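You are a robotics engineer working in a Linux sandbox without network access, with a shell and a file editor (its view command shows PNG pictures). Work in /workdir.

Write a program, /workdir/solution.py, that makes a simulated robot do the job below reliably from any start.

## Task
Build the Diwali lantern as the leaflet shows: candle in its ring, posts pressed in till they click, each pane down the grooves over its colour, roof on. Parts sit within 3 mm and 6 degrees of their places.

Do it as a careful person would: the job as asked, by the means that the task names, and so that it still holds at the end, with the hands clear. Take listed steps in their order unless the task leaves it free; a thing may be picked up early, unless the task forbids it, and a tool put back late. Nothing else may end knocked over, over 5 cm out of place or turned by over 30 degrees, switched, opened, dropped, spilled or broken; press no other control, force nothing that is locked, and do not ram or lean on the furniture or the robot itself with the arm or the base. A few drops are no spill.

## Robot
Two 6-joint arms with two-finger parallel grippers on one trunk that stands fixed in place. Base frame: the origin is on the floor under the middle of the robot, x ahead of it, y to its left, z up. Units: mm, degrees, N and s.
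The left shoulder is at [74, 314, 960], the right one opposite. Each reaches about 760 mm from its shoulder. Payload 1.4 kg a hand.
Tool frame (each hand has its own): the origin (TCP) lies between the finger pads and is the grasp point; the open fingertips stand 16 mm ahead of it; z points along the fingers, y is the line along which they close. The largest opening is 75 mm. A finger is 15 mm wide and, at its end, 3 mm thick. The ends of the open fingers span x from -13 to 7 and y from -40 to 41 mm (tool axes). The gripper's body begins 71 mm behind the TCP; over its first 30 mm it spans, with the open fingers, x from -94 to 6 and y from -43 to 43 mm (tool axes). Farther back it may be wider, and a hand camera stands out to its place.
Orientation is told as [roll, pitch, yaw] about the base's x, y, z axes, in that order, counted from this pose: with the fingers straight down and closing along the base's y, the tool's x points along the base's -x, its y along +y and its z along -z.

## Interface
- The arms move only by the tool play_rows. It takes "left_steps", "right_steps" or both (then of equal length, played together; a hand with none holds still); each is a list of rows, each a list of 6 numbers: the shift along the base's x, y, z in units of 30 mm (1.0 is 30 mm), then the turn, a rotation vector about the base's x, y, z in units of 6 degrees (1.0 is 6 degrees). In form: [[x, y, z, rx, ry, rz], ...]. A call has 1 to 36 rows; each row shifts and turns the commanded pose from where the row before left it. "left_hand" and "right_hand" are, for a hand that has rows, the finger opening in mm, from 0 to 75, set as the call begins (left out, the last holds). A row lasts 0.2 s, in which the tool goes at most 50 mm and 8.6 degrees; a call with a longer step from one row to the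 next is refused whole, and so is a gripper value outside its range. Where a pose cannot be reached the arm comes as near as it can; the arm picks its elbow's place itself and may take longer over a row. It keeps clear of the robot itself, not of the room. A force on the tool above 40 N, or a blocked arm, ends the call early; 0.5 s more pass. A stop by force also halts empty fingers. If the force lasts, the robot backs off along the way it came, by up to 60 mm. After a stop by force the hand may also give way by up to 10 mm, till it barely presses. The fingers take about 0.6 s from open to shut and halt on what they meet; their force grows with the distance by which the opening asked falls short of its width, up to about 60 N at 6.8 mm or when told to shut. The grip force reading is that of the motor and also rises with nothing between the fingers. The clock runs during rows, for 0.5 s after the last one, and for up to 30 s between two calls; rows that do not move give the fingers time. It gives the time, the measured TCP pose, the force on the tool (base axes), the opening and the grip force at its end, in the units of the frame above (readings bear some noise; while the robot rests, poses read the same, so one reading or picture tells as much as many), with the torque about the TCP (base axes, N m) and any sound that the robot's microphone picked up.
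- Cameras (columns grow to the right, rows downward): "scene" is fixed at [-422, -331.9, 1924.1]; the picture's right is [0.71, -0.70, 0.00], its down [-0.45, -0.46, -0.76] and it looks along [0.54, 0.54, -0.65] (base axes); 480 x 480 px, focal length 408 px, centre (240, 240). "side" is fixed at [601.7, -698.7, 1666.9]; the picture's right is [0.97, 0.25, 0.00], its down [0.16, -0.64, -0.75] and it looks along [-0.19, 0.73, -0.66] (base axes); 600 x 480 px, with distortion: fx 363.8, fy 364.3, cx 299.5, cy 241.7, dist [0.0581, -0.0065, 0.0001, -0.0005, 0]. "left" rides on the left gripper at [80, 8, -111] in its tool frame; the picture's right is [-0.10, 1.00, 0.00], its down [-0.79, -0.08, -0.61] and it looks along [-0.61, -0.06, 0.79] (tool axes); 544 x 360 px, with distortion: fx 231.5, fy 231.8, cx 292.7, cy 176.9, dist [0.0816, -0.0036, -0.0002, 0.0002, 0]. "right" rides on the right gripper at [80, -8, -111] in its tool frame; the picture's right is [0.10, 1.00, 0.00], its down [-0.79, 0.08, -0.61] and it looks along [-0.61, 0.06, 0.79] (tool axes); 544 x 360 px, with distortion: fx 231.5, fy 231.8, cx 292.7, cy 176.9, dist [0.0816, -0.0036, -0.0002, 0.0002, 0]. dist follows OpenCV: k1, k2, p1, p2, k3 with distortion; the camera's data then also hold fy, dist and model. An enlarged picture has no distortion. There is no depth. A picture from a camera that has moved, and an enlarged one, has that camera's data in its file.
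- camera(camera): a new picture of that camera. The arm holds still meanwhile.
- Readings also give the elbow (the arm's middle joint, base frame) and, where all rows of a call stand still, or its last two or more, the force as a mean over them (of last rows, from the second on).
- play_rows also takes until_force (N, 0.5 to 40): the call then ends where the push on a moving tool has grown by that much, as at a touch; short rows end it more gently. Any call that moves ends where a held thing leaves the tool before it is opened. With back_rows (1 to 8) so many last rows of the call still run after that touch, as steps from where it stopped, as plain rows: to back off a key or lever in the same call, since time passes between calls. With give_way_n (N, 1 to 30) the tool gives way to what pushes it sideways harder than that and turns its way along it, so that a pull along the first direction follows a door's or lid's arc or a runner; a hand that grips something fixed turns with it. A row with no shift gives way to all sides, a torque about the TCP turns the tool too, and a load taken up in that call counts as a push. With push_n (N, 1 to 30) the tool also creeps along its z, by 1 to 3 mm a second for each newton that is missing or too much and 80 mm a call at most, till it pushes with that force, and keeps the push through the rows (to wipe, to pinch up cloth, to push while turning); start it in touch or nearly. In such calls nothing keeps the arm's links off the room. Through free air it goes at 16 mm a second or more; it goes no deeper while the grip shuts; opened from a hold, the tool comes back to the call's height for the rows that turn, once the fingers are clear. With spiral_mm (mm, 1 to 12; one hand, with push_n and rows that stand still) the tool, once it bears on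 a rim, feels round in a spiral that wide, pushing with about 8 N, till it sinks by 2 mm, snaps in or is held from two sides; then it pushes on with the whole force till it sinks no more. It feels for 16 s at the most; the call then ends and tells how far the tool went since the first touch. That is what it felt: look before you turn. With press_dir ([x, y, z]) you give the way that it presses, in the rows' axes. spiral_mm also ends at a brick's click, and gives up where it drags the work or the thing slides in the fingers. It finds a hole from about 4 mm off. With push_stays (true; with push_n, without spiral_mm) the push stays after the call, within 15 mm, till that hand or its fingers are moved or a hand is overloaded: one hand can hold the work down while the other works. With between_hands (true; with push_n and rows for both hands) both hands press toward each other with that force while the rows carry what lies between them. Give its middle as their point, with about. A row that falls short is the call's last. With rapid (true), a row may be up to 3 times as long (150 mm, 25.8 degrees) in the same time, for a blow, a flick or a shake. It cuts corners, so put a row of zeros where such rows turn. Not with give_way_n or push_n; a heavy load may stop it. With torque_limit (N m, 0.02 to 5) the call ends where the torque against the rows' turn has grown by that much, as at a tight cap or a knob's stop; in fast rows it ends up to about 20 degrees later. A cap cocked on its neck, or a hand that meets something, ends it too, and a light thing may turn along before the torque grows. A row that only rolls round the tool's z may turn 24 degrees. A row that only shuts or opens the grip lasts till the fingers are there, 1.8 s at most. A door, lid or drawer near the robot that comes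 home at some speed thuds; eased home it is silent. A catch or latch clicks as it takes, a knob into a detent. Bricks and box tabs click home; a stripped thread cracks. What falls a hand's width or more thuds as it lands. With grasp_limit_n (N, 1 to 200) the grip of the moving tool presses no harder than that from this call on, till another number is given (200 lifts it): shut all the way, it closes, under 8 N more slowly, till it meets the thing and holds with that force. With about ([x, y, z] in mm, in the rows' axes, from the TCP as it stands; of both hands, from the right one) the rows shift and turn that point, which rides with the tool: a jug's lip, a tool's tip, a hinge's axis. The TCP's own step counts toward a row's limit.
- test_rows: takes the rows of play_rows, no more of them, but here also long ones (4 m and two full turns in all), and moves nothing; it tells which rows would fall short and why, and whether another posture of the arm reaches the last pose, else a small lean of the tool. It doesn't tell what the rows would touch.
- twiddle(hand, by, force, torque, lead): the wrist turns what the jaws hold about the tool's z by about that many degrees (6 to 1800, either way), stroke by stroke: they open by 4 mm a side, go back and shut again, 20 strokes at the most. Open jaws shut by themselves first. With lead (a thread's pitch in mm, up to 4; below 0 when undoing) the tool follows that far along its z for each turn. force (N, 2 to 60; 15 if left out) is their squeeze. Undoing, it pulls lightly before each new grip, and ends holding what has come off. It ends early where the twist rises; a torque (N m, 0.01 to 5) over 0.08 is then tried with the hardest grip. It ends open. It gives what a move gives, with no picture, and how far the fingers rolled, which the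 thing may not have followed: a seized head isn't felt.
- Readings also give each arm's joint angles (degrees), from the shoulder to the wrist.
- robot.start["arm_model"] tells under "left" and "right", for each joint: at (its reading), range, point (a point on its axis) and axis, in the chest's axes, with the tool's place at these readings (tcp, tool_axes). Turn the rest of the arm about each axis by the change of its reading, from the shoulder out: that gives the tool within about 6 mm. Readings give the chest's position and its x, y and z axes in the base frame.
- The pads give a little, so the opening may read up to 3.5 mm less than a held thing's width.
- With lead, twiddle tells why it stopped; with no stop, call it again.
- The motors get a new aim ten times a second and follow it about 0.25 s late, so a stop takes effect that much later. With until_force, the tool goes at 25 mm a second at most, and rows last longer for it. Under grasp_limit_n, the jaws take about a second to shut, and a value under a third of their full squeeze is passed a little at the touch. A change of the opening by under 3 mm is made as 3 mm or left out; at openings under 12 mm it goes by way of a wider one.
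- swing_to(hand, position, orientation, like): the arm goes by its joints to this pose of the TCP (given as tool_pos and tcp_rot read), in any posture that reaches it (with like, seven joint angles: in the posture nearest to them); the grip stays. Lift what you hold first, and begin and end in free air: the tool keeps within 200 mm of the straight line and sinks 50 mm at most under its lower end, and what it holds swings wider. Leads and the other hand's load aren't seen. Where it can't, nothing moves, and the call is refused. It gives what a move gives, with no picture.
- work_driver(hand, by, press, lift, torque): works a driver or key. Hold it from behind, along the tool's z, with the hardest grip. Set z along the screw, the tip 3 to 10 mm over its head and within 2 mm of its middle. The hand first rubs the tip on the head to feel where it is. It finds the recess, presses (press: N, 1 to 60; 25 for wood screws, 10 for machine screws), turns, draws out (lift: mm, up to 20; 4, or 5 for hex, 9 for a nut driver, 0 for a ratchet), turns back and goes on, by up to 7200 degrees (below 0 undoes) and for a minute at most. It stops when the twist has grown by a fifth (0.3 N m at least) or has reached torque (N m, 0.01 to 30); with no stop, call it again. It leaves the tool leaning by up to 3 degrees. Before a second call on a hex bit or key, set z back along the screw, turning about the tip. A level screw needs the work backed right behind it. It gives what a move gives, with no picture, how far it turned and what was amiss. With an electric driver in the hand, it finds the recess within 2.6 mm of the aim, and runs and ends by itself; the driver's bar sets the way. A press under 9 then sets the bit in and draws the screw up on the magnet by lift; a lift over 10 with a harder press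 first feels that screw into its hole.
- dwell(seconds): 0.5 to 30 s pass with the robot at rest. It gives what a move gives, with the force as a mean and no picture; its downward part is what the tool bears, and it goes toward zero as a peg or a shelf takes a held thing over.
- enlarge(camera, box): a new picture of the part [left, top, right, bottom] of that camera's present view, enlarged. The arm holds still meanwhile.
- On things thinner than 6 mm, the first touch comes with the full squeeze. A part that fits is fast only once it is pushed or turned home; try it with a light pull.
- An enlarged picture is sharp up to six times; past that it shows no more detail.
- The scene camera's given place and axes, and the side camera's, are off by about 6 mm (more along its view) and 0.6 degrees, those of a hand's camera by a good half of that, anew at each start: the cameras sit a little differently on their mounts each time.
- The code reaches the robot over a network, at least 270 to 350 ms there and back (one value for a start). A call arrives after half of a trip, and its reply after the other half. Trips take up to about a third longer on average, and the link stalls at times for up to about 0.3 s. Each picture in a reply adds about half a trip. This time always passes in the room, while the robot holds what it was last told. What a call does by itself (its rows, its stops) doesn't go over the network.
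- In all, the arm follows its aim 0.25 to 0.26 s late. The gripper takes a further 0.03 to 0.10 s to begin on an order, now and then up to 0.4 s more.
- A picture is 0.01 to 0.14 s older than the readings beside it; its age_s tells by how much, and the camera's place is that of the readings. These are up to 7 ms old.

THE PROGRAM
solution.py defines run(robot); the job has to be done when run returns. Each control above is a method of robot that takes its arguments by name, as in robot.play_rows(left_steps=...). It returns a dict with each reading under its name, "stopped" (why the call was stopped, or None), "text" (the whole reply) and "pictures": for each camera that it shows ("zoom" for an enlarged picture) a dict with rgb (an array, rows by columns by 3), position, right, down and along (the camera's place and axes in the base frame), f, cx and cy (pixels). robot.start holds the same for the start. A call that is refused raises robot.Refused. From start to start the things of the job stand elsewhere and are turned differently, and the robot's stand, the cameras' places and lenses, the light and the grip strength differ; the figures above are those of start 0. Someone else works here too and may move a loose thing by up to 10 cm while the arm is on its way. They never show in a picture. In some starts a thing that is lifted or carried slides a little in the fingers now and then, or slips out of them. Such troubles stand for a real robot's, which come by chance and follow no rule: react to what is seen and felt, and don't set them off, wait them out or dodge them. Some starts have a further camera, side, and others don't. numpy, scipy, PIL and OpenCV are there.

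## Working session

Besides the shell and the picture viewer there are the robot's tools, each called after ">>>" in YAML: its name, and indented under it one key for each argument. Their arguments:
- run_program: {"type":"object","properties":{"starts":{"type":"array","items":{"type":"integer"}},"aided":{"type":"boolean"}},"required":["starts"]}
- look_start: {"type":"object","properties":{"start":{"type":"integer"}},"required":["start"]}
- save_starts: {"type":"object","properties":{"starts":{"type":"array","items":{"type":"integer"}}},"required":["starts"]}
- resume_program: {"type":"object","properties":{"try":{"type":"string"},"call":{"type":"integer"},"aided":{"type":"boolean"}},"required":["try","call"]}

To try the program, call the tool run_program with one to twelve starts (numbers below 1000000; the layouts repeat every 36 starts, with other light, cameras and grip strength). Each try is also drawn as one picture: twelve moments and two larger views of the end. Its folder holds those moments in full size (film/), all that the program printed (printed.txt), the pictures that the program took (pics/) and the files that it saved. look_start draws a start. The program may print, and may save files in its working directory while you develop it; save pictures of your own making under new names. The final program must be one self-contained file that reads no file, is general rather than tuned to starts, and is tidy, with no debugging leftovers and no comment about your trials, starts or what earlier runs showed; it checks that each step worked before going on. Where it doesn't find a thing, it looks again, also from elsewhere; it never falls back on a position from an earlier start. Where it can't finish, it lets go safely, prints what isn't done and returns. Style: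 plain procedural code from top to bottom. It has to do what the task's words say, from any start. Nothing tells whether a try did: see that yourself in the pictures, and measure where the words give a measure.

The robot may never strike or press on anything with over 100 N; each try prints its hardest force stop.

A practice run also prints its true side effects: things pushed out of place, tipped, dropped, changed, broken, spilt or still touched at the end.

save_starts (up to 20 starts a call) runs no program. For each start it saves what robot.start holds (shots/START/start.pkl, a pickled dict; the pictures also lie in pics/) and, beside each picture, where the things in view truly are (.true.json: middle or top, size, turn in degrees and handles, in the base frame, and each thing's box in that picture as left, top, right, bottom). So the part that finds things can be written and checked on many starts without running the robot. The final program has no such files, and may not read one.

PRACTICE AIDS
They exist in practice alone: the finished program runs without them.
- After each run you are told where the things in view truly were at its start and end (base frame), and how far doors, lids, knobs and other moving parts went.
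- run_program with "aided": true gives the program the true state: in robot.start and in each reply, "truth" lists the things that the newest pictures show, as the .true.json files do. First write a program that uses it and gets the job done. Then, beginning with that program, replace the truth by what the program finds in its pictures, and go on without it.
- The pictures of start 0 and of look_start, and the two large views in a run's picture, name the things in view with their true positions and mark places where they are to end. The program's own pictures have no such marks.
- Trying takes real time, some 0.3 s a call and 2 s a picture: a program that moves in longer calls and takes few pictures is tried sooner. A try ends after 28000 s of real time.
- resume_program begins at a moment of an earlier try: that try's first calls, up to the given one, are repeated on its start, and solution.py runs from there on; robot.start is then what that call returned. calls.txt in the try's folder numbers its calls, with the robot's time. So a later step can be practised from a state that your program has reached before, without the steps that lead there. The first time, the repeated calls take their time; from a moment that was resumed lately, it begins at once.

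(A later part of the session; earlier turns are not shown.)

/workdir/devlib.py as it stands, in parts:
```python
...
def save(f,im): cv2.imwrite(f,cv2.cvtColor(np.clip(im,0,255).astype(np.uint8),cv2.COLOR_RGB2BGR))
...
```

View /workdir/v/a.png

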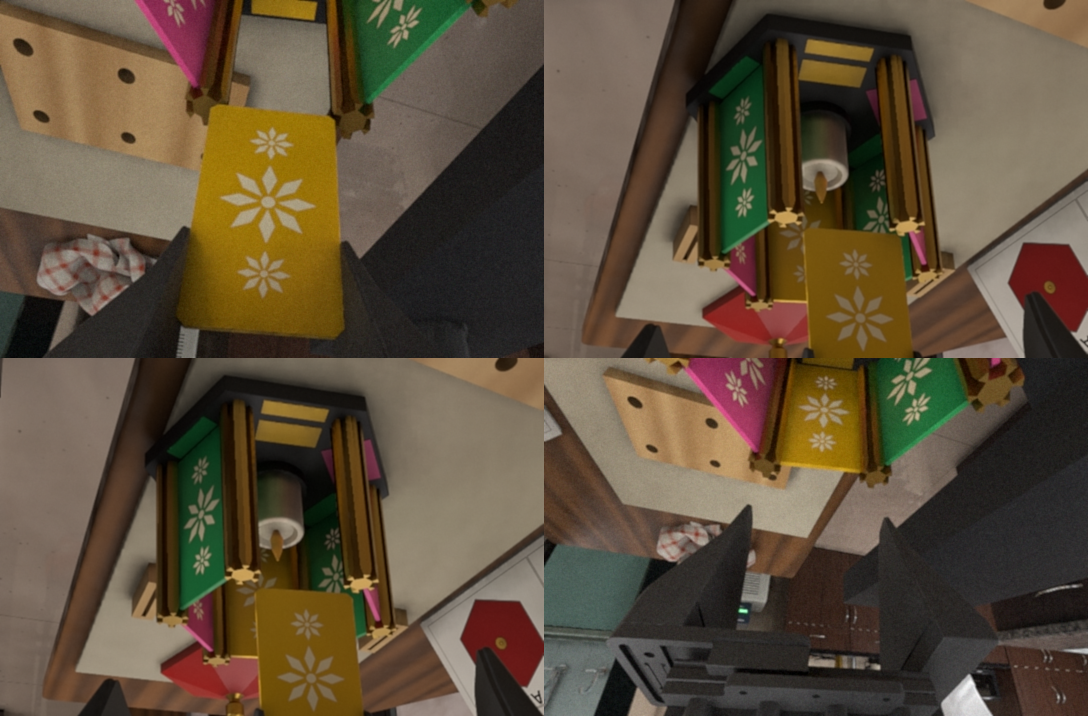

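>>> run_program:
  starts: [312,313,314,315,316,317,318,319,320,321,322,323]

```text
start 312: the program ran to its end; ended at 887 s after 509 calls; force stops 0; side effects: none; picture: runs/054_start312/film.png
truly, at the start (base frame, mm): lantern base middle [443.0, -54.0, 764.0], turned -85.0 degrees; battery candle middle [348.0, 192.0, 784.0], turned 177.0 degrees; pink lantern pane middle [296.0, -286.0, 807.0], turned -90.0 degrees; yellow lantern pane middle [396.0, -286.0, 807.0], turned -90.0 degrees; green lantern pane middle [446.0, -286.0, 807.0], turned -90.0 degrees; pink lantern pane middle [496.0, -286.0, 807.0], turned -90.0 degrees; yellow lantern pane middle [546.0, -286.0, 807.0], turned -90.0 degrees; green lantern pane middle [346.0, -286.0, 807.0], turned -90.0 degrees; lantern roof middle [502.0, -432.0, 790.0], turned 27.0 degrees; lantern post middle [351.0, 49.0, 818.0], turned -90.0 degrees; lantern post middle [421.0, 49.0, 818.0], turned -90.0 degrees; lantern post middle [491.0, 49.0, 818.0], turned -90.0 degrees; lantern post middle [351.0, 109.0, 818.0], turned -90.0 degrees; lantern post middle [421.0, 109.0, 818.0], turned -90.0 degrees; lantern post middle [491.0, 109.0, 818.0], turned -90.0 degrees; teacloth middle [445.0, 383.0, 768.0], its own corners [[412.0, 368.0, 745.0], [481.0, 312.0, 746.0], [525.0, 452.0, 746.0], [355.0, 435.0, 746.0]], 29% lying open
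truly, at the end (base frame, mm): lantern base middle [342.0, -74.0, 764.0], turned -87.0 degrees; battery candle middle [342.0, -75.0, 798.0], turned 122.0 degrees; pink lantern pane middle [287.0, -47.0, 821.0], turned -116.0 degrees; yellow lantern pane middle [291.0, -108.0, 821.0], turned -57.0 degrees; green lantern pane middle [338.0, -14.0, 821.0], turned 4.0 degrees; pink lantern pane middle [396.0, -101.0, 821.0], turned -117.0 degrees; yellow lantern pane middle [391.0, -41.0, 821.0], turned -57.0 degrees; green lantern pane middle [346.0, -135.0, 821.0], turned 3.0 degrees; lantern roof middle [341.0, -74.0, 907.0], turned 93.0 degrees; lantern post middle [411.0, -70.0, 818.0], turned -86.0 degrees; lantern post middle [373.0, -12.0, 818.0], turned -147.0 degrees; lantern post middle [303.0, -16.0, 818.0], turned -87.0 degrees; lantern post middle [380.0, -133.0, 818.0], turned -26.0 degrees; lantern post middle [310.0, -137.0, 818.0], turned -86.0 degrees; lantern post middle [272.0, -79.0, 818.0], turned -147.0 degrees; teacloth middle [445.0, 383.0, 768.0], its own corners [[412.0, 368.0, 745.0], [481.0, 312.0, 746.0], [525.0, 452.0, 746.0], [355.0, 435.0, 746.0]], 29% lying open
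Trying again: a move was cut short: stopped in row 11 (right hand): the held thing left the tool; the commanded pose is now the measured one
The lantern is built.

start 313: the program ran to its end; ended at 983 s after 528 calls; force stops 0; side effects: none; picture: runs/054_start313/film.png
truly, at the start (base frame, mm): lantern base middle [526.0, 128.0, 764.0], turned 165.0 degrees; battery candle middle [426.0, 408.0, 784.0], turned 4.0 degrees; pink lantern pane middle [396.0, -86.0, 807.0], turned -90.0 degrees; yellow lantern pane middle [496.0, -86.0, 807.0], turned -90.0 degrees; green lantern pane middle [546.0, -86.0, 807.0], turned -90.0 degrees; pink lantern pane middle [596.0, -86.0, 807.0], turned -90.0 degrees; yellow lantern pane middle [646.0, -86.0, 807.0], turned -90.0 degrees; green lantern pane middle [446.0, -86.0, 807.0], turned -90.0 degrees; lantern roof middle [469.0, -260.0, 790.0], turned -153.0 degrees; lantern post middle [451.0, 249.0, 818.0], turned -90.0 degrees; lantern post middle [521.0, 249.0, 818.0], turned -90.0 degrees; lantern post middle [591.0, 249.0, 818.0], turned -90.0 degrees; lantern post middle [451.0, 309.0, 818.0], turned -90.0 degrees; lantern post middle [521.0, 309.0, 818.0], turned -90.0 degrees; lantern post middle [591.0, 309.0, 818.0], turned -90.0 degrees; teacloth middle [545.0, 583.0, 768.0], its own corners [[512.0, 568.0, 745.0], [581.0, 512.0, 746.0], [625.0, 652.0, 746.0], [455.0, 635.0, 746.0]], 29% lying open
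truly, at the end (base frame, mm): lantern base middle [439.0, 66.0, 764.0], turned 161.0 degrees; battery candle middle [439.0, 65.0, 798.0], turned -45.0 degrees; pink lantern pane middle [393.0, 27.0, 821.0], turned -49.0 degrees; yellow lantern pane middle [450.0, 6.0, 821.0], turned 11.0 degrees; green lantern pane middle [497.0, 46.0, 821.0], turned -109.0 degrees; pink lantern pane middle [484.0, 106.0, 821.0], turned -50.0 degrees; yellow lantern pane middle [427.0, 125.0, 821.0], turned 11.0 degrees; green lantern pane middle [381.0, 85.0, 821.0], turned -109.0 degrees; lantern roof middle [438.0, 66.0, 907.0], turned -139.0 degrees; lantern post middle [508.0, 79.0, 818.0], turned -80.0 degrees; lantern post middle [462.0, 132.0, 818.0], turned -79.0 degrees; lantern post middle [393.0, 119.0, 818.0], turned -80.0 degrees; lantern post middle [485.0, 13.0, 818.0], turned -79.0 degrees; lantern post middle [416.0, 0.0, 818.0], turned -80.0 degrees; lantern post middle [370.0, 53.0, 818.0], turned -79.0 degrees; teacloth middle [545.0, 583.0, 768.0], its own corners [[512.0, 568.0, 745.0], [581.0, 512.0, 746.0], [625.0, 652.0, 746.0], [455.0, 635.0, 746.0]], 29% lying open
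Trying again: the pane would not line up
Trying again: a move was cut short: stopped in row 3 (right hand): the held thing left the tool; the commanded pose is now the measured one
The lantern is built.

start 314: the program ran to its end; ended at 771 s after 441 calls; force stops 0; side effects: none; picture: runs/054_start314/film.png
truly, at the start (base frame, mm): lantern base middle [520.0, -14.0, 764.0], turned -172.0 degrees; battery candle middle [398.0, 326.0, 784.0], turned 80.0 degrees; pink lantern pane middle [346.0, -186.0, 807.0], turned -90.0 degrees; yellow lantern pane middle [446.0, -186.0, 807.0], turned -90.0 degrees; green lantern pane middle [496.0, -186.0, 807.0], turned -90.0 degrees; pink lantern pane middle [546.0, -186.0, 807.0], turned -90.0 degrees; yellow lantern pane middle [596.0, -186.0, 807.0], turned -90.0 degrees; green lantern pane middle [396.0, -186.0, 807.0], turned -90.0 degrees; lantern roof middle [468.0, -364.0, 790.0], turned -18.0 degrees; lantern post middle [401.0, 149.0, 818.0], turned -90.0 degrees; lantern post middle [471.0, 149.0, 818.0], turned -90.0 degrees; lantern post middle [541.0, 149.0, 818.0], turned -90.0 degrees; lantern post middle [401.0, 209.0, 818.0], turned -90.0 degrees; lantern post middle [471.0, 209.0, 818.0], turned -90.0 degrees; lantern post middle [541.0, 209.0, 818.0], turned -90.0 degrees; teacloth middle [495.0, 483.0, 768.0], its own corners [[462.0, 468.0, 745.0], [531.0, 412.0, 746.0], [575.0, 552.0, 746.0], [405.0, 535.0, 746.0]], 29% lying open
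truly, at the end (base frame, mm): lantern base middle [387.0, 7.0, 764.0], turned 159.0 degrees; battery candle middle [388.0, 7.0, 798.0], turned 44.0 degrees; pink lantern pane middle [340.0, -31.0, 821.0], turned -51.0 degrees; yellow lantern pane middle [396.0, -53.0, 821.0], turned 9.0 degrees; green lantern pane middle [444.0, -14.0, 821.0], turned -111.0 degrees; pink lantern pane middle [434.0, 46.0, 821.0], turned -51.0 degrees; yellow lantern pane middle [377.0, 67.0, 821.0], turned 9.0 degrees; green lantern pane middle [331.0, 28.0, 821.0], turned -111.0 degrees; lantern roof middle [387.0, 8.0, 907.0], turned 39.0 degrees; lantern post middle [456.0, 18.0, 818.0], turned -81.0 degrees; lantern post middle [412.0, 72.0, 818.0], turned -80.0 degrees; lantern post middle [343.0, 61.0, 818.0], turned -81.0 degrees; lantern post middle [431.0, -47.0, 818.0], turned -21.0 degrees; lantern post middle [362.0, -58.0, 818.0], turned -81.0 degrees; lantern post middle [318.0, -4.0, 818.0], turned -140.0 degrees; teacloth middle [495.0, 483.0, 768.0], its own corners [[462.0, 468.0, 745.0], [531.0, 412.0, 746.0], [575.0, 552.0, 746.0], [405.0, 535.0, 746.0]], 29% lying open
The lantern is built.

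start 315: the program ran to its end; ended at 892 s after 485 calls; force stops 0; side effects: none; picture: runs/054_start315/film.png
truly, at the start (base frame, mm): lantern base middle [309.0, -75.0, 764.0], turned 17.0 degrees; battery candle middle [271.0, 189.0, 784.0], turned -1.0 degrees; pink lantern pane middle [246.0, -286.0, 807.0], turned -90.0 degrees; yellow lantern pane middle [346.0, -286.0, 807.0], turned -90.0 degrees; green lantern pane middle [396.0, -286.0, 807.0], turned -90.0 degrees; pink lantern pane middle [446.0, -286.0, 807.0], turned -90.0 degrees; yellow lantern pane middle [496.0, -286.0, 807.0], turned -90.0 degrees; green lantern pane middle [296.0, -286.0, 807.0], turned -90.0 degrees; lantern roof middle [251.0, -474.0, 789.0], turned 54.0 degrees; lantern post middle [301.0, 49.0, 818.0], turned -90.0 degrees; lantern post middle [371.0, 49.0, 818.0], turned -90.0 degrees; lantern post middle [441.0, 49.0, 818.0], turned -90.0 degrees; lantern post middle [301.0, 109.0, 818.0], turned -90.0 degrees; lantern post middle [371.0, 109.0, 818.0], turned -90.0 degrees; lantern post middle [441.0, 109.0, 818.0], turned -90.0 degrees; teacloth middle [395.0, 383.0, 768.0], its own corners [[362.0, 368.0, 745.0], [431.0, 312.0, 746.0], [475.0, 452.0, 746.0], [305.0, 435.0, 746.0]], 29% lying open
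truly, at the end (base frame, mm): lantern base middle [345.0, -84.0, 764.0], turned 32.0 degrees; battery candle middle [346.0, -85.0, 798.0], turned -42.0 degrees; pink lantern pane middle [347.0, -145.0, 821.0], turned 2.0 degrees; yellow lantern pane middle [291.0, -57.0, 821.0], turned -118.0 degrees; green lantern pane middle [396.0, -52.0, 821.0], turned -58.0 degrees; pink lantern pane middle [342.0, -24.0, 821.0], turned 2.0 degrees; yellow lantern pane middle [399.0, -112.0, 821.0], turned -118.0 degrees; green lantern pane middle [293.0, -116.0, 821.0], turned -58.0 degrees; lantern roof middle [344.0, -84.0, 907.0], turned -148.0 degrees; lantern post middle [415.0, -82.0, 818.0], turned -88.0 degrees; lantern post middle [378.0, -22.0, 818.0], turned -88.0 degrees; lantern post middle [308.0, -25.0, 818.0], turned -88.0 degrees; lantern post middle [382.0, -144.0, 818.0], turned -28.0 degrees; lantern post middle [312.0, -146.0, 818.0], turned -88.0 degrees; lantern post middle [275.0, -87.0, 818.0], turned -88.0 degrees; teacloth middle [395.0, 383.0, 768.0], its own corners [[362.0, 368.0, 745.0], [431.0, 312.0, 746.0], [475.0, 452.0, 746.0], [305.0, 435.0, 746.0]], 29% lying open
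Trying again: the candle is not where it was
The lantern is built.

start 316: the program ran to its end; ended at 783 s after 448 calls; force stops 0; side effects: none; picture: runs/054_start316/film.png
truly, at the start (base frame, mm): lantern base middle [416.0, 78.0, 764.0], turned -113.0 degrees; battery candle middle [375.0, 328.0, 784.0], turned -50.0 degrees; pink lantern pane middle [346.0, -136.0, 807.0], turned -90.0 degrees; yellow lantern pane middle [446.0, -136.0, 807.0], turned -90.0 degrees; green lantern pane middle [496.0, -136.0, 807.0], turned -90.0 degrees; pink lantern pane middle [546.0, -136.0, 807.0], turned -90.0 degrees; yellow lantern pane middle [596.0, -136.0, 807.0], turned -90.0 degrees; green lantern pane middle [396.0, -136.0, 807.0], turned -90.0 degrees; lantern roof middle [542.0, -289.0, 790.0], turned -116.0 degrees; lantern post middle [401.0, 199.0, 818.0], turned -90.0 degrees; lantern post middle [471.0, 199.0, 818.0], turned -90.0 degrees; lantern post middle [541.0, 199.0, 818.0], turned -90.0 degrees; lantern post middle [401.0, 259.0, 818.0], turned -90.0 degrees; lantern post middle [471.0, 259.0, 818.0], turned -90.0 degrees; lantern post middle [541.0, 259.0, 818.0], turned -90.0 degrees; cream parts board middle [471.0, 29.0, 759.0], turned -90.0 degrees
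truly, at the end (base frame, mm): lantern base middle [388.0, 15.0, 764.0], turned -142.0 degrees; battery candle middle [388.0, 15.0, 798.0], turned -150.0 degrees; pink lantern pane middle [396.0, -45.0, 821.0], turned 8.0 degrees; yellow lantern pane middle [332.0, 38.0, 821.0], turned -111.0 degrees; green lantern pane middle [435.0, 53.0, 821.0], turned -51.0 degrees; pink lantern pane middle [379.0, 74.0, 821.0], turned 8.0 degrees; yellow lantern pane middle [444.0, -7.0, 821.0], turned -111.0 degrees; green lantern pane middle [341.0, -23.0, 821.0], turned -52.0 degrees; lantern roof middle [387.0, 15.0, 907.0], turned -82.0 degrees; lantern post middle [457.0, 25.0, 818.0], turned -81.0 degrees; lantern post middle [414.0, 80.0, 818.0], turned -81.0 degrees; lantern post middle [344.0, 69.0, 818.0], turned -142.0 degrees; lantern post middle [431.0, -40.0, 818.0], turned -82.0 degrees; lantern post middle [362.0, -50.0, 818.0], turned -82.0 degrees; lantern post middle [319.0, 4.0, 818.0], turned -82.0 degrees; teacloth middle [495.0, 533.0, 768.0], its own corners [[462.0, 518.0, 745.0], [531.0, 462.0, 746.0], [575.0, 602.0, 746.0], [405.0, 585.0, 746.0]], 29% lying open
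The lantern is built.

start 317: the program ran to its end; ended at 770 s after 436 calls; force stops 0; side effects: none; picture: runs/054_start317/film.png
truly, at the start (base frame, mm): lantern base middle [284.0, 68.0, 764.0], turned -56.0 degrees; battery candle middle [267.0, 341.0, 784.0], turned 176.0 degrees; pink lantern pane middle [246.0, -136.0, 807.0], turned -90.0 degrees; yellow lantern pane middle [346.0, -136.0, 807.0], turned -90.0 degrees; green lantern pane middle [396.0, -136.0, 807.0], turned -90.0 degrees; pink lantern pane middle [446.0, -136.0, 807.0], turned -90.0 degrees; yellow lantern pane middle [496.0, -136.0, 807.0], turned -90.0 degrees; green lantern pane middle [296.0, -136.0, 807.0], turned -90.0 degrees; lantern roof middle [309.0, -330.0, 790.0], turned -138.0 degrees; lantern post middle [301.0, 199.0, 818.0], turned -90.0 degrees; lantern post middle [371.0, 199.0, 818.0], turned -90.0 degrees; lantern post middle [441.0, 199.0, 818.0], turned -90.0 degrees; lantern post middle [301.0, 259.0, 818.0], turned -90.0 degrees; lantern post middle [371.0, 259.0, 818.0], turned -90.0 degrees; lantern post middle [441.0, 259.0, 818.0], turned -90.0 degrees; cream parts board middle [371.0, 29.0, 759.0], turned -90.0 degrees
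truly, at the end (base frame, mm): lantern base middle [347.0, 14.0, 764.0], turned -77.0 degrees; battery candle middle [347.0, 13.0, 798.0], turned -173.0 degrees; pink lantern pane middle [288.0, 31.0, 821.0], turned -107.0 degrees; yellow lantern pane middle [302.0, -27.0, 821.0], turned -47.0 degrees; green lantern pane middle [333.0, 73.0, 821.0], turned 13.0 degrees; pink lantern pane middle [404.0, -4.0, 821.0], turned -107.0 degrees; yellow lantern pane middle [390.0, 55.0, 821.0], turned -47.0 degrees; lantern roof middle [346.0, 14.0, 907.0], turned -17.0 degrees; lantern post middle [415.0, 30.0, 818.0], turned -137.0 degrees; lantern post middle [367.0, 81.0, 818.0], turned -77.0 degrees; lantern post middle [299.0, 65.0, 818.0], turned -137.0 degrees; lantern post middle [394.0, -37.0, 818.0], turned -77.0 degrees; lantern post middle [326.0, -53.0, 818.0], turned -76.0 degrees; lantern post middle [278.0, -2.0, 818.0], turned -137.0 degrees; teacloth middle [395.0, 533.0, 768.0], its own corners [[362.0, 518.0, 745.0], [431.0, 462.0, 746.0], [475.0, 602.0, 746.0], [305.0, 585.0, 746.0]], 29% lying open
The lantern is built.

start 318: the program ran to its end; ended at 837 s after 462 calls; force stops 0; side effects: none; picture: runs/054_start318/film.png
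truly, at the start (base frame, mm): lantern base middle [481.0, -78.0, 764.0], turned 82.0 degrees; battery candle middle [450.0, 222.0, 784.0], turned 178.0 degrees; pink lantern pane middle [396.0, -286.0, 807.0], turned -90.0 degrees; yellow lantern pane middle [496.0, -286.0, 807.0], turned -90.0 degrees; green lantern pane middle [546.0, -286.0, 807.0], turned -90.0 degrees; pink lantern pane middle [596.0, -286.0, 807.0], turned -90.0 degrees; yellow lantern pane middle [646.0, -286.0, 807.0], turned -90.0 degrees; green lantern pane middle [446.0, -286.0, 807.0], turned -90.0 degrees; lantern roof middle [532.0, -457.0, 790.0], turned -13.0 degrees; lantern post middle [451.0, 49.0, 818.0], turned -90.0 degrees; lantern post middle [521.0, 49.0, 818.0], turned -90.0 degrees; lantern post middle [591.0, 49.0, 818.0], turned -90.0 degrees; lantern post middle [451.0, 109.0, 818.0], turned -90.0 degrees; lantern post middle [521.0, 109.0, 818.0], turned -90.0 degrees; lantern post middle [591.0, 109.0, 818.0], turned -90.0 degrees; cream parts board middle [521.0, -121.0, 759.0], turned -90.0 degrees
truly, at the end (base frame, mm): lantern base middle [441.0, -90.0, 764.0], turned 83.0 degrees; battery candle middle [441.0, -90.0, 798.0], turned 142.0 degrees; pink lantern pane middle [393.0, -53.0, 821.0], turned -127.0 degrees; yellow lantern pane middle [385.0, -114.0, 821.0], turned -67.0 degrees; green lantern pane middle [449.0, -30.0, 821.0], turned -7.0 degrees; pink lantern pane middle [489.0, -126.0, 821.0], turned -126.0 degrees; yellow lantern pane middle [496.0, -66.0, 821.0], turned -66.0 degrees; green lantern pane middle [434.0, -150.0, 821.0], turned -7.0 degrees; lantern roof middle [440.0, -90.0, 907.0], turned 23.0 degrees; lantern post middle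 [510.0, -98.0, 818.0], turned -97.0 degrees; lantern post middle [483.0, -34.0, 818.0], turned -97.0 degrees; lantern post middle [413.0, -26.0, 818.0], turned -97.0 degrees; lantern post middle [469.0, -154.0, 818.0], turned -37.0 degrees; lantern post middle [399.0, -146.0, 818.0], turned -37.0 degrees; lantern post middle [371.0, -82.0, 818.0], turned -97.0 degrees; teacloth middle [545.0, 383.0, 768.0], its own corners [[512.0, 368.0, 745.0], [581.0, 312.0, 746.0], [625.0, 452.0, 746.0], [455.0, 435.0, 746.0]], 29% lying open
The lantern is built.

start 319: the program ran to its end; ended at 806 s after 445 calls; force stops 0; side effects: none; picture: runs/054_start319/film.png
truly, at the start (base frame, mm): lantern base middle [441.0, -64.0, 764.0], turned -153.0 degrees; battery candle middle [386.0, 266.0, 784.0], turned -151.0 degrees; pink lantern pane middle [346.0, -236.0, 807.0], turned -90.0 degrees; yellow lantern pane middle [446.0, -236.0, 807.0], turned -90.0 degrees; green lantern pane middle [496.0, -236.0, 807.0], turned -90.0 degrees; pink lantern pane middle [546.0, -236.0, 807.0], turned -90.0 degrees; yellow lantern pane middle [596.0, -236.0, 807.0], turned -90.0 degrees; green lantern pane middle [396.0, -236.0, 807.0], turned -90.0 degrees; lantern roof middle [372.0, -441.0, 790.0], turned 25.0 degrees; lantern post middle [401.0, 99.0, 818.0], turned -90.0 degrees; lantern post middle [471.0, 99.0, 818.0], turned -90.0 degrees; lantern post middle [541.0, 99.0, 818.0], turned -90.0 degrees; lantern post middle [401.0, 159.0, 818.0], turned -90.0 degrees; lantern post middle [471.0, 159.0, 818.0], turned -90.0 degrees; lantern post middle [541.0, 159.0, 818.0], turned -90.0 degrees; teacloth middle [495.0, 433.0, 768.0], its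 own corners [[462.0, 418.0, 745.0], [531.0, 362.0, 746.0], [575.0, 502.0, 746.0], [405.0, 485.0, 746.0]], 29% lying open
truly, at the end (base frame, mm): lantern base middle [389.0, -32.0, 764.0], turned -146.0 degrees; battery candle middle [389.0, -32.0, 798.0], turned 169.0 degrees; pink lantern pane middle [392.0, -92.0, 821.0], turned 4.0 degrees; yellow lantern pane middle [335.0, -4.0, 821.0], turned -117.0 degrees; green lantern pane middle [439.0, 2.0, 821.0], turned -56.0 degrees; pink lantern pane middle [384.0, 29.0, 821.0], turned 4.0 degrees; yellow lantern pane middle [443.0, -58.0, 821.0], turned -116.0 degrees; green lantern pane middle [337.0, -65.0, 821.0], turned -56.0 degrees; lantern roof middle [388.0, -31.0, 907.0], turned 94.0 degrees; lantern post middle [458.0, -27.0, 818.0], turned -87.0 degrees; lantern post middle [420.0, 31.0, 818.0], turned -86.0 degrees; lantern post middle [350.0, 27.0, 818.0], turned -147.0 degrees; lantern post middle [427.0, -90.0, 818.0], turned -86.0 degrees; lantern post middle [357.0, -94.0, 818.0], turned -26.0 degrees; lantern post middle [319.0, -36.0, 818.0], turned -87.0 degrees; teacloth middle [495.0, 433.0, 768.0], its own corners [[462.0, 418.0, 745.0], [531.0, 362.0, 746.0], [575.0, 502.0, 746.0], [405.0, 485.0, 746.0]], 29% lying open
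The lantern is built.

start 320: the program ran to its end; ended at 796 s after 455 calls; force stops 0; side effects: none; picture: runs/054_start320/film.png
truly, at the start (base frame, mm): lantern base middle [323.0, 24.0, 764.0], turned -149.0 degrees; battery candle middle [339.0, 292.0, 784.0], turned -52.0 degrees; pink lantern pane middle [296.0, -186.0, 807.0], turned -90.0 degrees; yellow lantern pane middle [396.0, -186.0, 807.0], turned -90.0 degrees; green lantern pane middle [446.0, -186.0, 807.0], turned -90.0 degrees; pink lantern pane middle [496.0, -186.0, 807.0], turned -90.0 degrees; yellow lantern pane middle [546.0, -186.0, 807.0], turned -90.0 degrees; green lantern pane middle [346.0, -186.0, 807.0], turned -90.0 degrees; lantern roof middle [394.0, -377.0, 790.0], turned -103.0 degrees; lantern post middle [351.0, 149.0, 818.0], turned -90.0 degrees; lantern post middle [421.0, 149.0, 818.0], turned -90.0 degrees; lantern post middle [491.0, 149.0, 818.0], turned -90.0 degrees; lantern post middle [351.0, 209.0, 818.0], turned -90.0 degrees; lantern post middle [421.0, 209.0, 818.0], turned -90.0 degrees; lantern post middle [491.0, 209.0, 818.0], turned -90.0 degrees; cream parts board middle [421.0, -21.0, 759.0], turned -90.0 degrees
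truly, at the end (base frame, mm): lantern base middle [344.0, -6.0, 764.0], turned -139.0 degrees; battery candle middle [344.0, -7.0, 798.0], turned -158.0 degrees; pink lantern pane middle [355.0, -65.0, 821.0], turned 11.0 degrees; yellow lantern pane middle [286.0, 13.0, 821.0], turned -109.0 degrees; green lantern pane middle [390.0, 34.0, 821.0], turned -49.0 degrees; pink lantern pane middle [331.0, 53.0, 821.0], turned 11.0 degrees; yellow lantern pane middle [401.0, -25.0, 821.0], turned -109.0 degrees; green lantern pane middle [298.0, -46.0, 821.0], turned -49.0 degrees; lantern roof middle [343.0, -7.0, 907.0], turned -19.0 degrees; lantern post middle [412.0, 7.0, 818.0], turned -79.0 degrees; lantern post middle [366.0, 60.0, 818.0], turned -79.0 degrees; lantern post middle [298.0, 46.0, 818.0], turned -139.0 degrees; lantern post middle [390.0, -59.0, 818.0], turned -19.0 degrees; lantern post middle [321.0, -73.0, 818.0], turned -79.0 degrees; lantern post middle [275.0, -20.0, 818.0], turned -80.0 degrees; teacloth middle [445.0, 483.0, 768.0], its own corners [[412.0, 468.0, 745.0], [481.0, 412.0, 746.0], [525.0, 552.0, 746.0], [355.0, 535.0, 746.0]], 29% lying open
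The lantern is built.

start 321: the program ran to its end; ended at 826 s after 461 calls; force stops 0; side effects: none; picture: runs/054_start321/film.png
truly, at the start (base frame, mm): lantern base middle [333.0, -50.0, 764.0], turned -125.0 degrees; battery candle middle [357.0, 221.0, 784.0], turned -73.0 degrees; pink lantern pane middle [296.0, -236.0, 807.0], turned -90.0 degrees; yellow lantern pane middle [396.0, -236.0, 807.0], turned -90.0 degrees; green lantern pane middle [446.0, -236.0, 807.0], turned -90.0 degrees; pink lantern pane middle [496.0, -236.0, 807.0], turned -90.0 degrees; yellow lantern pane middle [546.0, -236.0, 807.0], turned -90.0 degrees; green lantern pane middle [346.0, -236.0, 807.0], turned -90.0 degrees; lantern roof middle [307.0, -413.0, 790.0], turned -48.0 degrees; lantern post middle [351.0, 99.0, 818.0], turned -90.0 degrees; lantern post middle [421.0, 99.0, 818.0], turned -90.0 degrees; lantern post middle [491.0, 99.0, 818.0], turned -90.0 degrees; lantern post middle [351.0, 159.0, 818.0], turned -90.0 degrees; lantern post middle [421.0, 159.0, 818.0], turned -90.0 degrees; lantern post middle [491.0, 159.0, 818.0], turned -90.0 degrees; cream parts board middle [421.0, -71.0, 759.0], turned -90.0 degrees
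truly, at the end (base frame, mm): lantern base middle [368.0, -31.0, 764.0], turned -142.0 degrees; battery candle middle [368.0, -31.0, 798.0], turned -141.0 degrees; pink lantern pane middle [377.0, -91.0, 821.0], turned 8.0 degrees; yellow lantern pane middle [311.0, -8.0, 821.0], turned -112.0 degrees; green lantern pane middle [415.0, 7.0, 821.0], turned -52.0 degrees; pink lantern pane middle [359.0, 29.0, 821.0], turned 8.0 degrees; yellow lantern pane middle [424.0, -54.0, 821.0], turned -112.0 degrees; green lantern pane middle [321.0, -69.0, 821.0], turned -52.0 degrees; lantern roof middle [368.0, -30.0, 907.0], turned 98.0 degrees; lantern post middle [437.0, -21.0, 818.0], turned -82.0 degrees; lantern post middle [394.0, 34.0, 818.0], turned -82.0 degrees; lantern post middle [325.0, 24.0, 818.0], turned -82.0 degrees; lantern post middle [411.0, -86.0, 818.0], turned -21.0 degrees; lantern post middle [342.0, -96.0, 818.0], turned -81.0 degrees; lantern post middle [299.0, -41.0, 818.0], turned -81.0 degrees; teacloth middle [445.0, 433.0, 768.0], its own corners [[412.0, 418.0, 745.0], [481.0, 362.0, 746.0], [525.0, 502.0, 746.0], [355.0, 485.0, 746.0]], 29% lying open
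The lantern is built.

start 322: the program ran to its end; ended at 781 s after 444 calls; force stops 0; side effects: none; picture: runs/054_start322/film.png
truly, at the start (base frame, mm): lantern base middle [457.0, 132.0, 764.0], turned 102.0 degrees; battery candle middle [370.0, 389.0, 784.0], turned 135.0 degrees; pink lantern pane middle [296.0, -86.0, 807.0], turned -90.0 degrees; yellow lantern pane middle [396.0, -86.0, 807.0], turned -90.0 degrees; green lantern pane middle [446.0, -86.0, 807.0], turned -90.0 degrees; pink lantern pane middle [496.0, -86.0, 807.0], turned -90.0 degrees; yellow lantern pane middle [546.0, -86.0, 807.0], turned -90.0 degrees; green lantern pane middle [346.0, -86.0, 807.0], turned -90.0 degrees; lantern roof middle [446.0, -233.0, 790.0], turned 21.0 degrees; lantern post middle [351.0, 249.0, 818.0], turned -90.0 degrees; lantern post middle [421.0, 249.0, 818.0], turned -90.0 degrees; lantern post middle [491.0, 249.0, 818.0], turned -90.0 degrees; lantern post middle [351.0, 309.0, 818.0], turned -90.0 degrees; lantern post middle [421.0, 309.0, 818.0], turned -90.0 degrees; lantern post middle [491.0, 309.0, 818.0], turned -90.0 degrees; cream parts board middle [421.0, 79.0, 759.0], turned -90.0 degrees
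truly, at the end (base frame, mm): lantern base middle [339.0, 60.0, 764.0], turned 107.0 degrees; battery candle middle [339.0, 60.0, 798.0], turned 63.0 degrees; pink lantern pane middle [280.0, 74.0, 821.0], turned -103.0 degrees; yellow lantern pane middle [298.0, 16.0, 821.0], turned -42.0 degrees; green lantern pane middle [321.0, 118.0, 821.0], turned 18.0 degrees; pink lantern pane middle [398.0, 48.0, 821.0], turned -103.0 degrees; yellow lantern pane middle [380.0, 106.0, 821.0], turned -42.0 degrees; green lantern pane middle [357.0, 3.0, 821.0], turned 18.0 degrees; lantern roof middle [338.0, 61.0, 907.0], turned 48.0 degrees; lantern post middle [406.0, 81.0, 818.0], turned -73.0 degrees; lantern post middle [354.0, 129.0, 818.0], turned -72.0 degrees; lantern post middle [287.0, 108.0, 818.0], turned -73.0 degrees; lantern post middle [391.0, 13.0, 818.0], turned 168.0 degrees; lantern post middle [324.0, -8.0, 818.0], turned -132.0 degrees; lantern post middle [272.0, 39.0, 818.0], turned -132.0 degrees; teacloth middle [445.0, 583.0, 768.0], its own corners [[412.0, 568.0, 745.0], [481.0, 512.0, 746.0], [525.0, 652.0, 746.0], [355.0, 635.0, 746.0]], 29% lying open
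The lantern is built.

start 323: the program ran to its end; ended at 802 s after 440 calls; force stops 0; side effects: none; picture: runs/054_start323/film.png
truly, at the start (base frame, mm): lantern base middle [450.0, 25.0, 764.0], turned -106.0 degrees; battery candle middle [442.0, 331.0, 784.0], turned -132.0 degrees; pink lantern pane middle [396.0, -136.0, 807.0], turned -90.0 degrees; yellow lantern pane middle [496.0, -136.0, 807.0], turned -90.0 degrees; green lantern pane middle [546.0, -136.0, 807.0], turned -90.0 degrees; pink lantern pane middle [596.0, -136.0, 807.0], turned -90.0 degrees; yellow lantern pane middle [646.0, -136.0, 807.0], turned -90.0 degrees; green lantern pane middle [446.0, -136.0, 807.0], turned -90.0 degrees; lantern roof middle [438.0, -265.0, 790.0], turned 171.0 degrees; lantern post middle [451.0, 199.0, 818.0], turned -90.0 degrees; lantern post middle [521.0, 199.0, 818.0], turned -90.0 degrees; lantern post middle [591.0, 199.0, 818.0], turned -90.0 degrees; lantern post middle [451.0, 259.0, 818.0], turned -90.0 degrees; lantern post middle [521.0, 259.0, 818.0], turned -90.0 degrees; lantern post middle [591.0, 259.0, 818.0], turned -90.0 degrees; teacloth middle [545.0, 533.0, 768.0], its own corners [[512.0, 518.0, 745.0], [581.0, 462.0, 746.0], [625.0, 602.0, 746.0], [455.0, 585.0, 746.0]], 29% lying open
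truly, at the end (base frame, mm): lantern base middle [436.0, 16.0, 764.0], turned -89.0 degrees; battery candle middle [437.0, 17.0, 798.0], turned 125.0 degrees; pink lantern pane middle [383.0, 45.0, 821.0], turned -119.0 degrees; yellow lantern pane middle [385.0, -15.0, 821.0], turned -58.0 degrees; green lantern pane middle [435.0, 77.0, 821.0], turned 2.0 degrees; pink lantern pane middle [490.0, -12.0, 821.0], turned -119.0 degrees; yellow lantern pane middle [488.0, 47.0, 821.0], turned -59.0 degrees; green lantern pane middle [438.0, -44.0, 821.0], turned 1.0 degrees; lantern roof middle [436.0, 17.0, 907.0], turned -149.0 degrees; lantern post middle [506.0, 18.0, 818.0], turned -88.0 degrees; lantern post middle [470.0, 78.0, 818.0], turned -89.0 degrees; lantern post middle [400.0, 76.0, 818.0], turned -89.0 degrees; lantern post middle [473.0, -43.0, 818.0], turned -88.0 degrees; lantern post middle [403.0, -45.0, 818.0], turned -89.0 degrees; lantern post middle [366.0, 15.0, 818.0], turned -89.0 degrees; teacloth middle [545.0, 533.0, 768.0], its own corners [[512.0, 518.0, 745.0], [581.0, 462.0, 746.0], [625.0, 602.0, 746.0], [455.0, 585.0, 746.0]], 29% lying open
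The lantern is built.
```

```bash
cd /workdir && cmp solution.py final_out.py && cmp solution.py runs/054_start317/solution.py && echo same-file; ls runs/054_start317/pics | grep png | tail -22 | tr '\n' ' '; echo; for s in 312 313; do ls runs/054_start$s/pics | grep png | sed 's/_zoom.png//' | tr '\n' ' '; echo; done
```

```text
same-file
423_zoom.png 430_zoom.png 432_zoom.png 438_zoom.png 441_zoom.png 443_zoom.png 444_zoom.png 446_zoom.png 447_zoom.png 449_zoom.png 450_zoom.png 452_zoom.png 453_zoom.png 461_zoom.png 464_zoom.png 469_zoom.png 472_zoom.png 474_zoom.png 475_zoom.png 477_zoom.png 478_zoom.png 485_zoom.png 
000_left.png 000_right.png 000_scene.png 000_side.png 005 006 009 011 013 016 019 023 024 027 029 032 034 037 041 043 045 048 051 053 057 059 062 064 067 069 074 096 100 114 118 124 128 130 131 133 134 137 138 146 150 156 159 162 163 165 166 168 169 171 172 175 176 178 179 184 185 187 188 190 191 193 194 205 208 210 216 219 221 222 232 234 240 243 245 246 249 250 252 253 264 266 272 275 277 278 280 281 283 284 287 288 297 300 305 308 310 311 313 314 317 318 326 328 334 337 339 340 342 343 345 346 348 349 359 362 368 371 373 374 376 377 379 380 382 383 391 393 398 401 403 404 407 408 410 411 418 420 425 429 431 432 439 441 446 449 452 453 455 456 458 459 461 462 464 465 472 475 481 484 486 487 489 490 492 493 495 496 498 499 507 509 514 517 519 520 522 523 530 533 535 540 543 545 546 548 549 551 552 554 555 561 
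000_left.png 000_right.png 000_scene.png 000_side.png 005 006 009 011 014 016 019 023 024 026 029 031 034 036 040 043 045 048 050 052 057 059 062 064 067 069 074 089 093 099 103 105 106 109 110 112 113 120 123 128 132 134 135 138 139 149 152 157 161 163 164 166 167 169 170 181 183 189 192 194 195 198 199 208 210 215 219 221 222 224 225 227 228 238 240 246 249 251 252 261 263 269 272 274 275 277 278 280 281 291 294 300 303 305 306 314 318 323 328 330 331 333 334 341 345 350 353 355 356 359 360 362 363 365 366 370 371 373 374 376 377 385 389 394 399 401 402 404 405 412 415 421 424 426 427 429 430 432 433 435 436 438 439 441 442 445 446 448 449 456 459 461 462 465 466 468 469 471 472 474 475 477 478 485 489 495 498 500 501 503 504 506 507 514 517 530 532 534 536 538 542 544 546 549 551 556 559 561 562 564 565 568 569 571 572 574 575 581 
```

View /workdir/runs/054_start313/film.png

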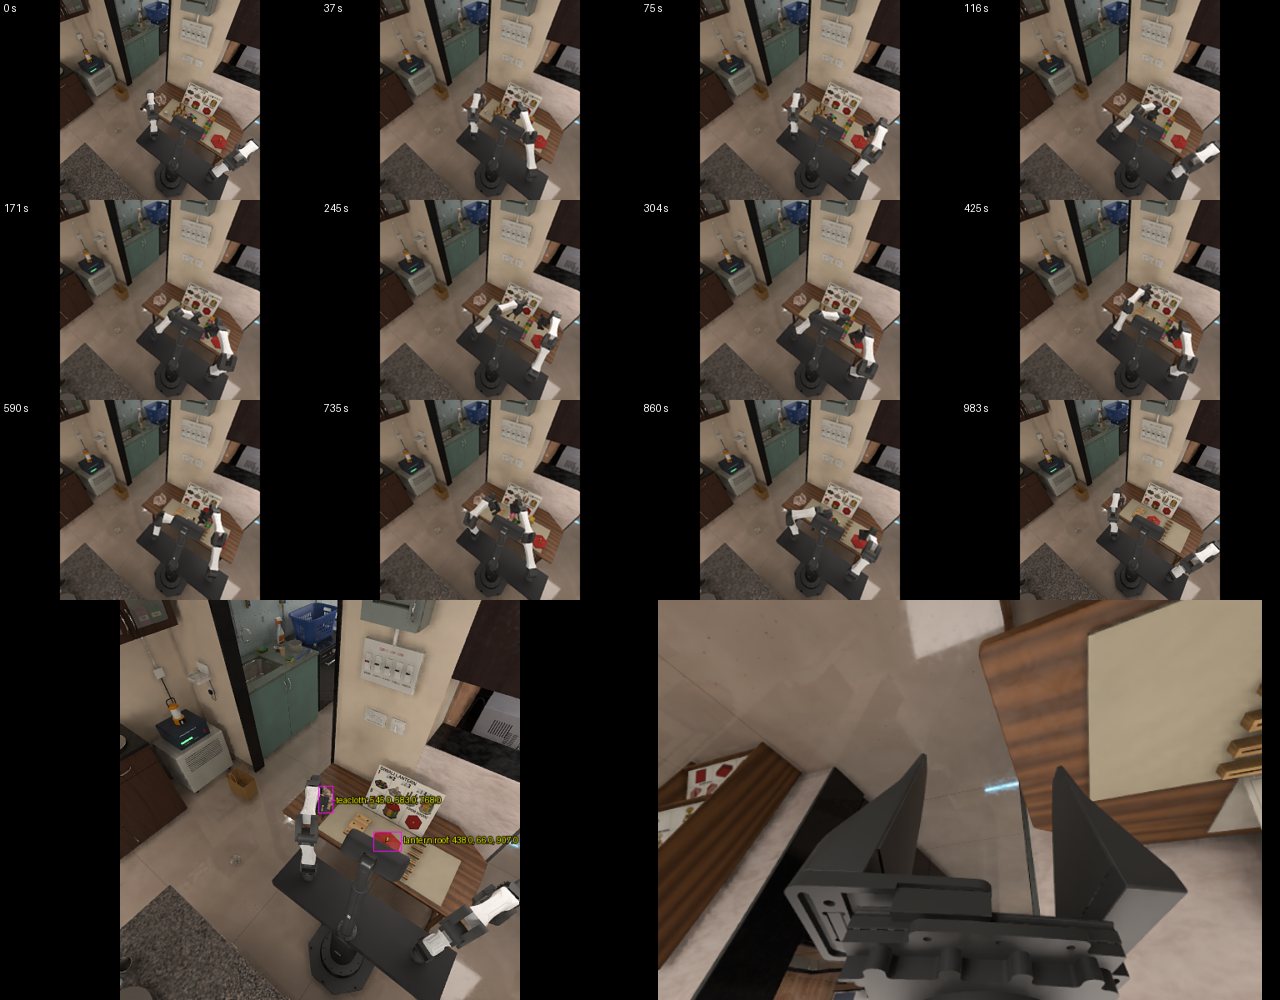

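```bash
cd /workdir && python - <<'EOF'
from PIL import Image, ImageDraw
items=[(317,450),(317,453),(317,461),(312,514),(312,523),(312,533),(313,517),(313,532),(313,549)]
M=Image.new('RGB',(544*3,360*3))
for k,(s,i) in enumerate(items):
    im=Image.open('runs/054_start%d/pics/%03d_zoom.png'%(s,i)).convert('RGB'); ImageDraw.Draw(im).text((5,5),'%d/%d'%(s,i),fill=(255,255,0))
    M.paste(im,((k%3)*544,(k//3)*360))
M.thumbnail((1500,1500)); M.save('v/a.png')
EOF
```

```text
(no output)
```

View /workdir/v/a.png

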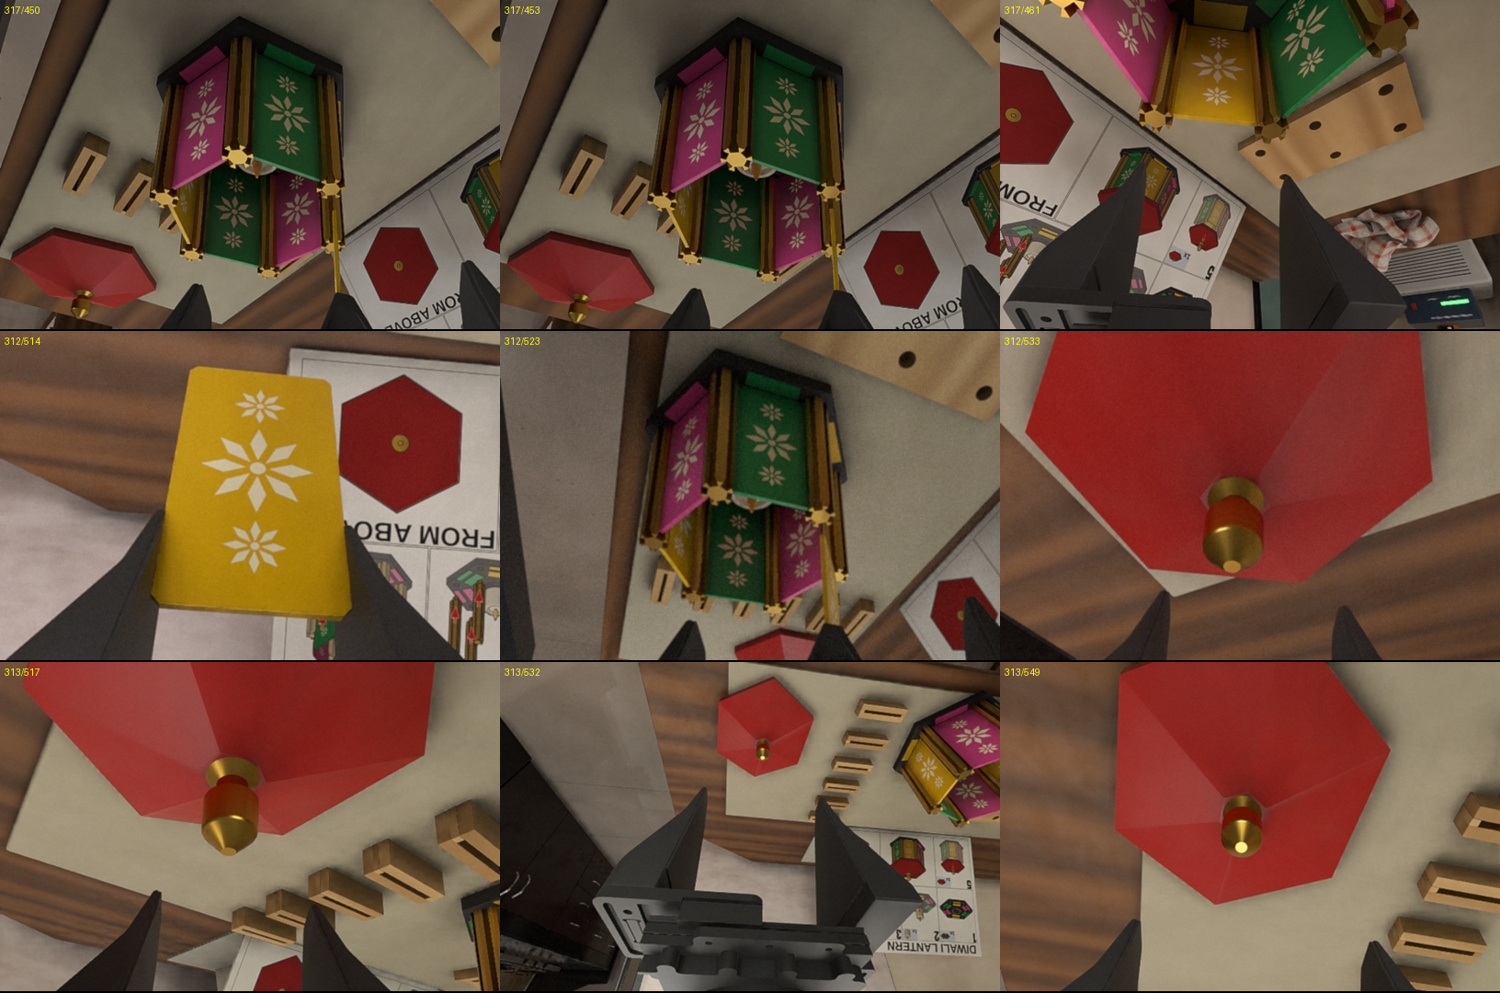

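```bash
cd /workdir && python - <<'EOF'
from PIL import Image, ImageDraw
items=[(312,i) for i in (74,96,100,114,118,124)]
M=Image.new('RGB',(544*3,360*2))
for k,(s,i) in enumerate(items):
    im=Image.open('runs/054_start%d/pics/%03d_zoom.png'%(s,i)).convert('RGB'); ImageDraw.Draw(im).text((5,5),'%d/%d'%(s,i),fill=(255,255,0))
    M.paste(im,((k%3)*544,(k//3)*360))
M.thumbnail((1400,1400)); M.save('v/a.png')
EOF
```

```text
(no output)
```

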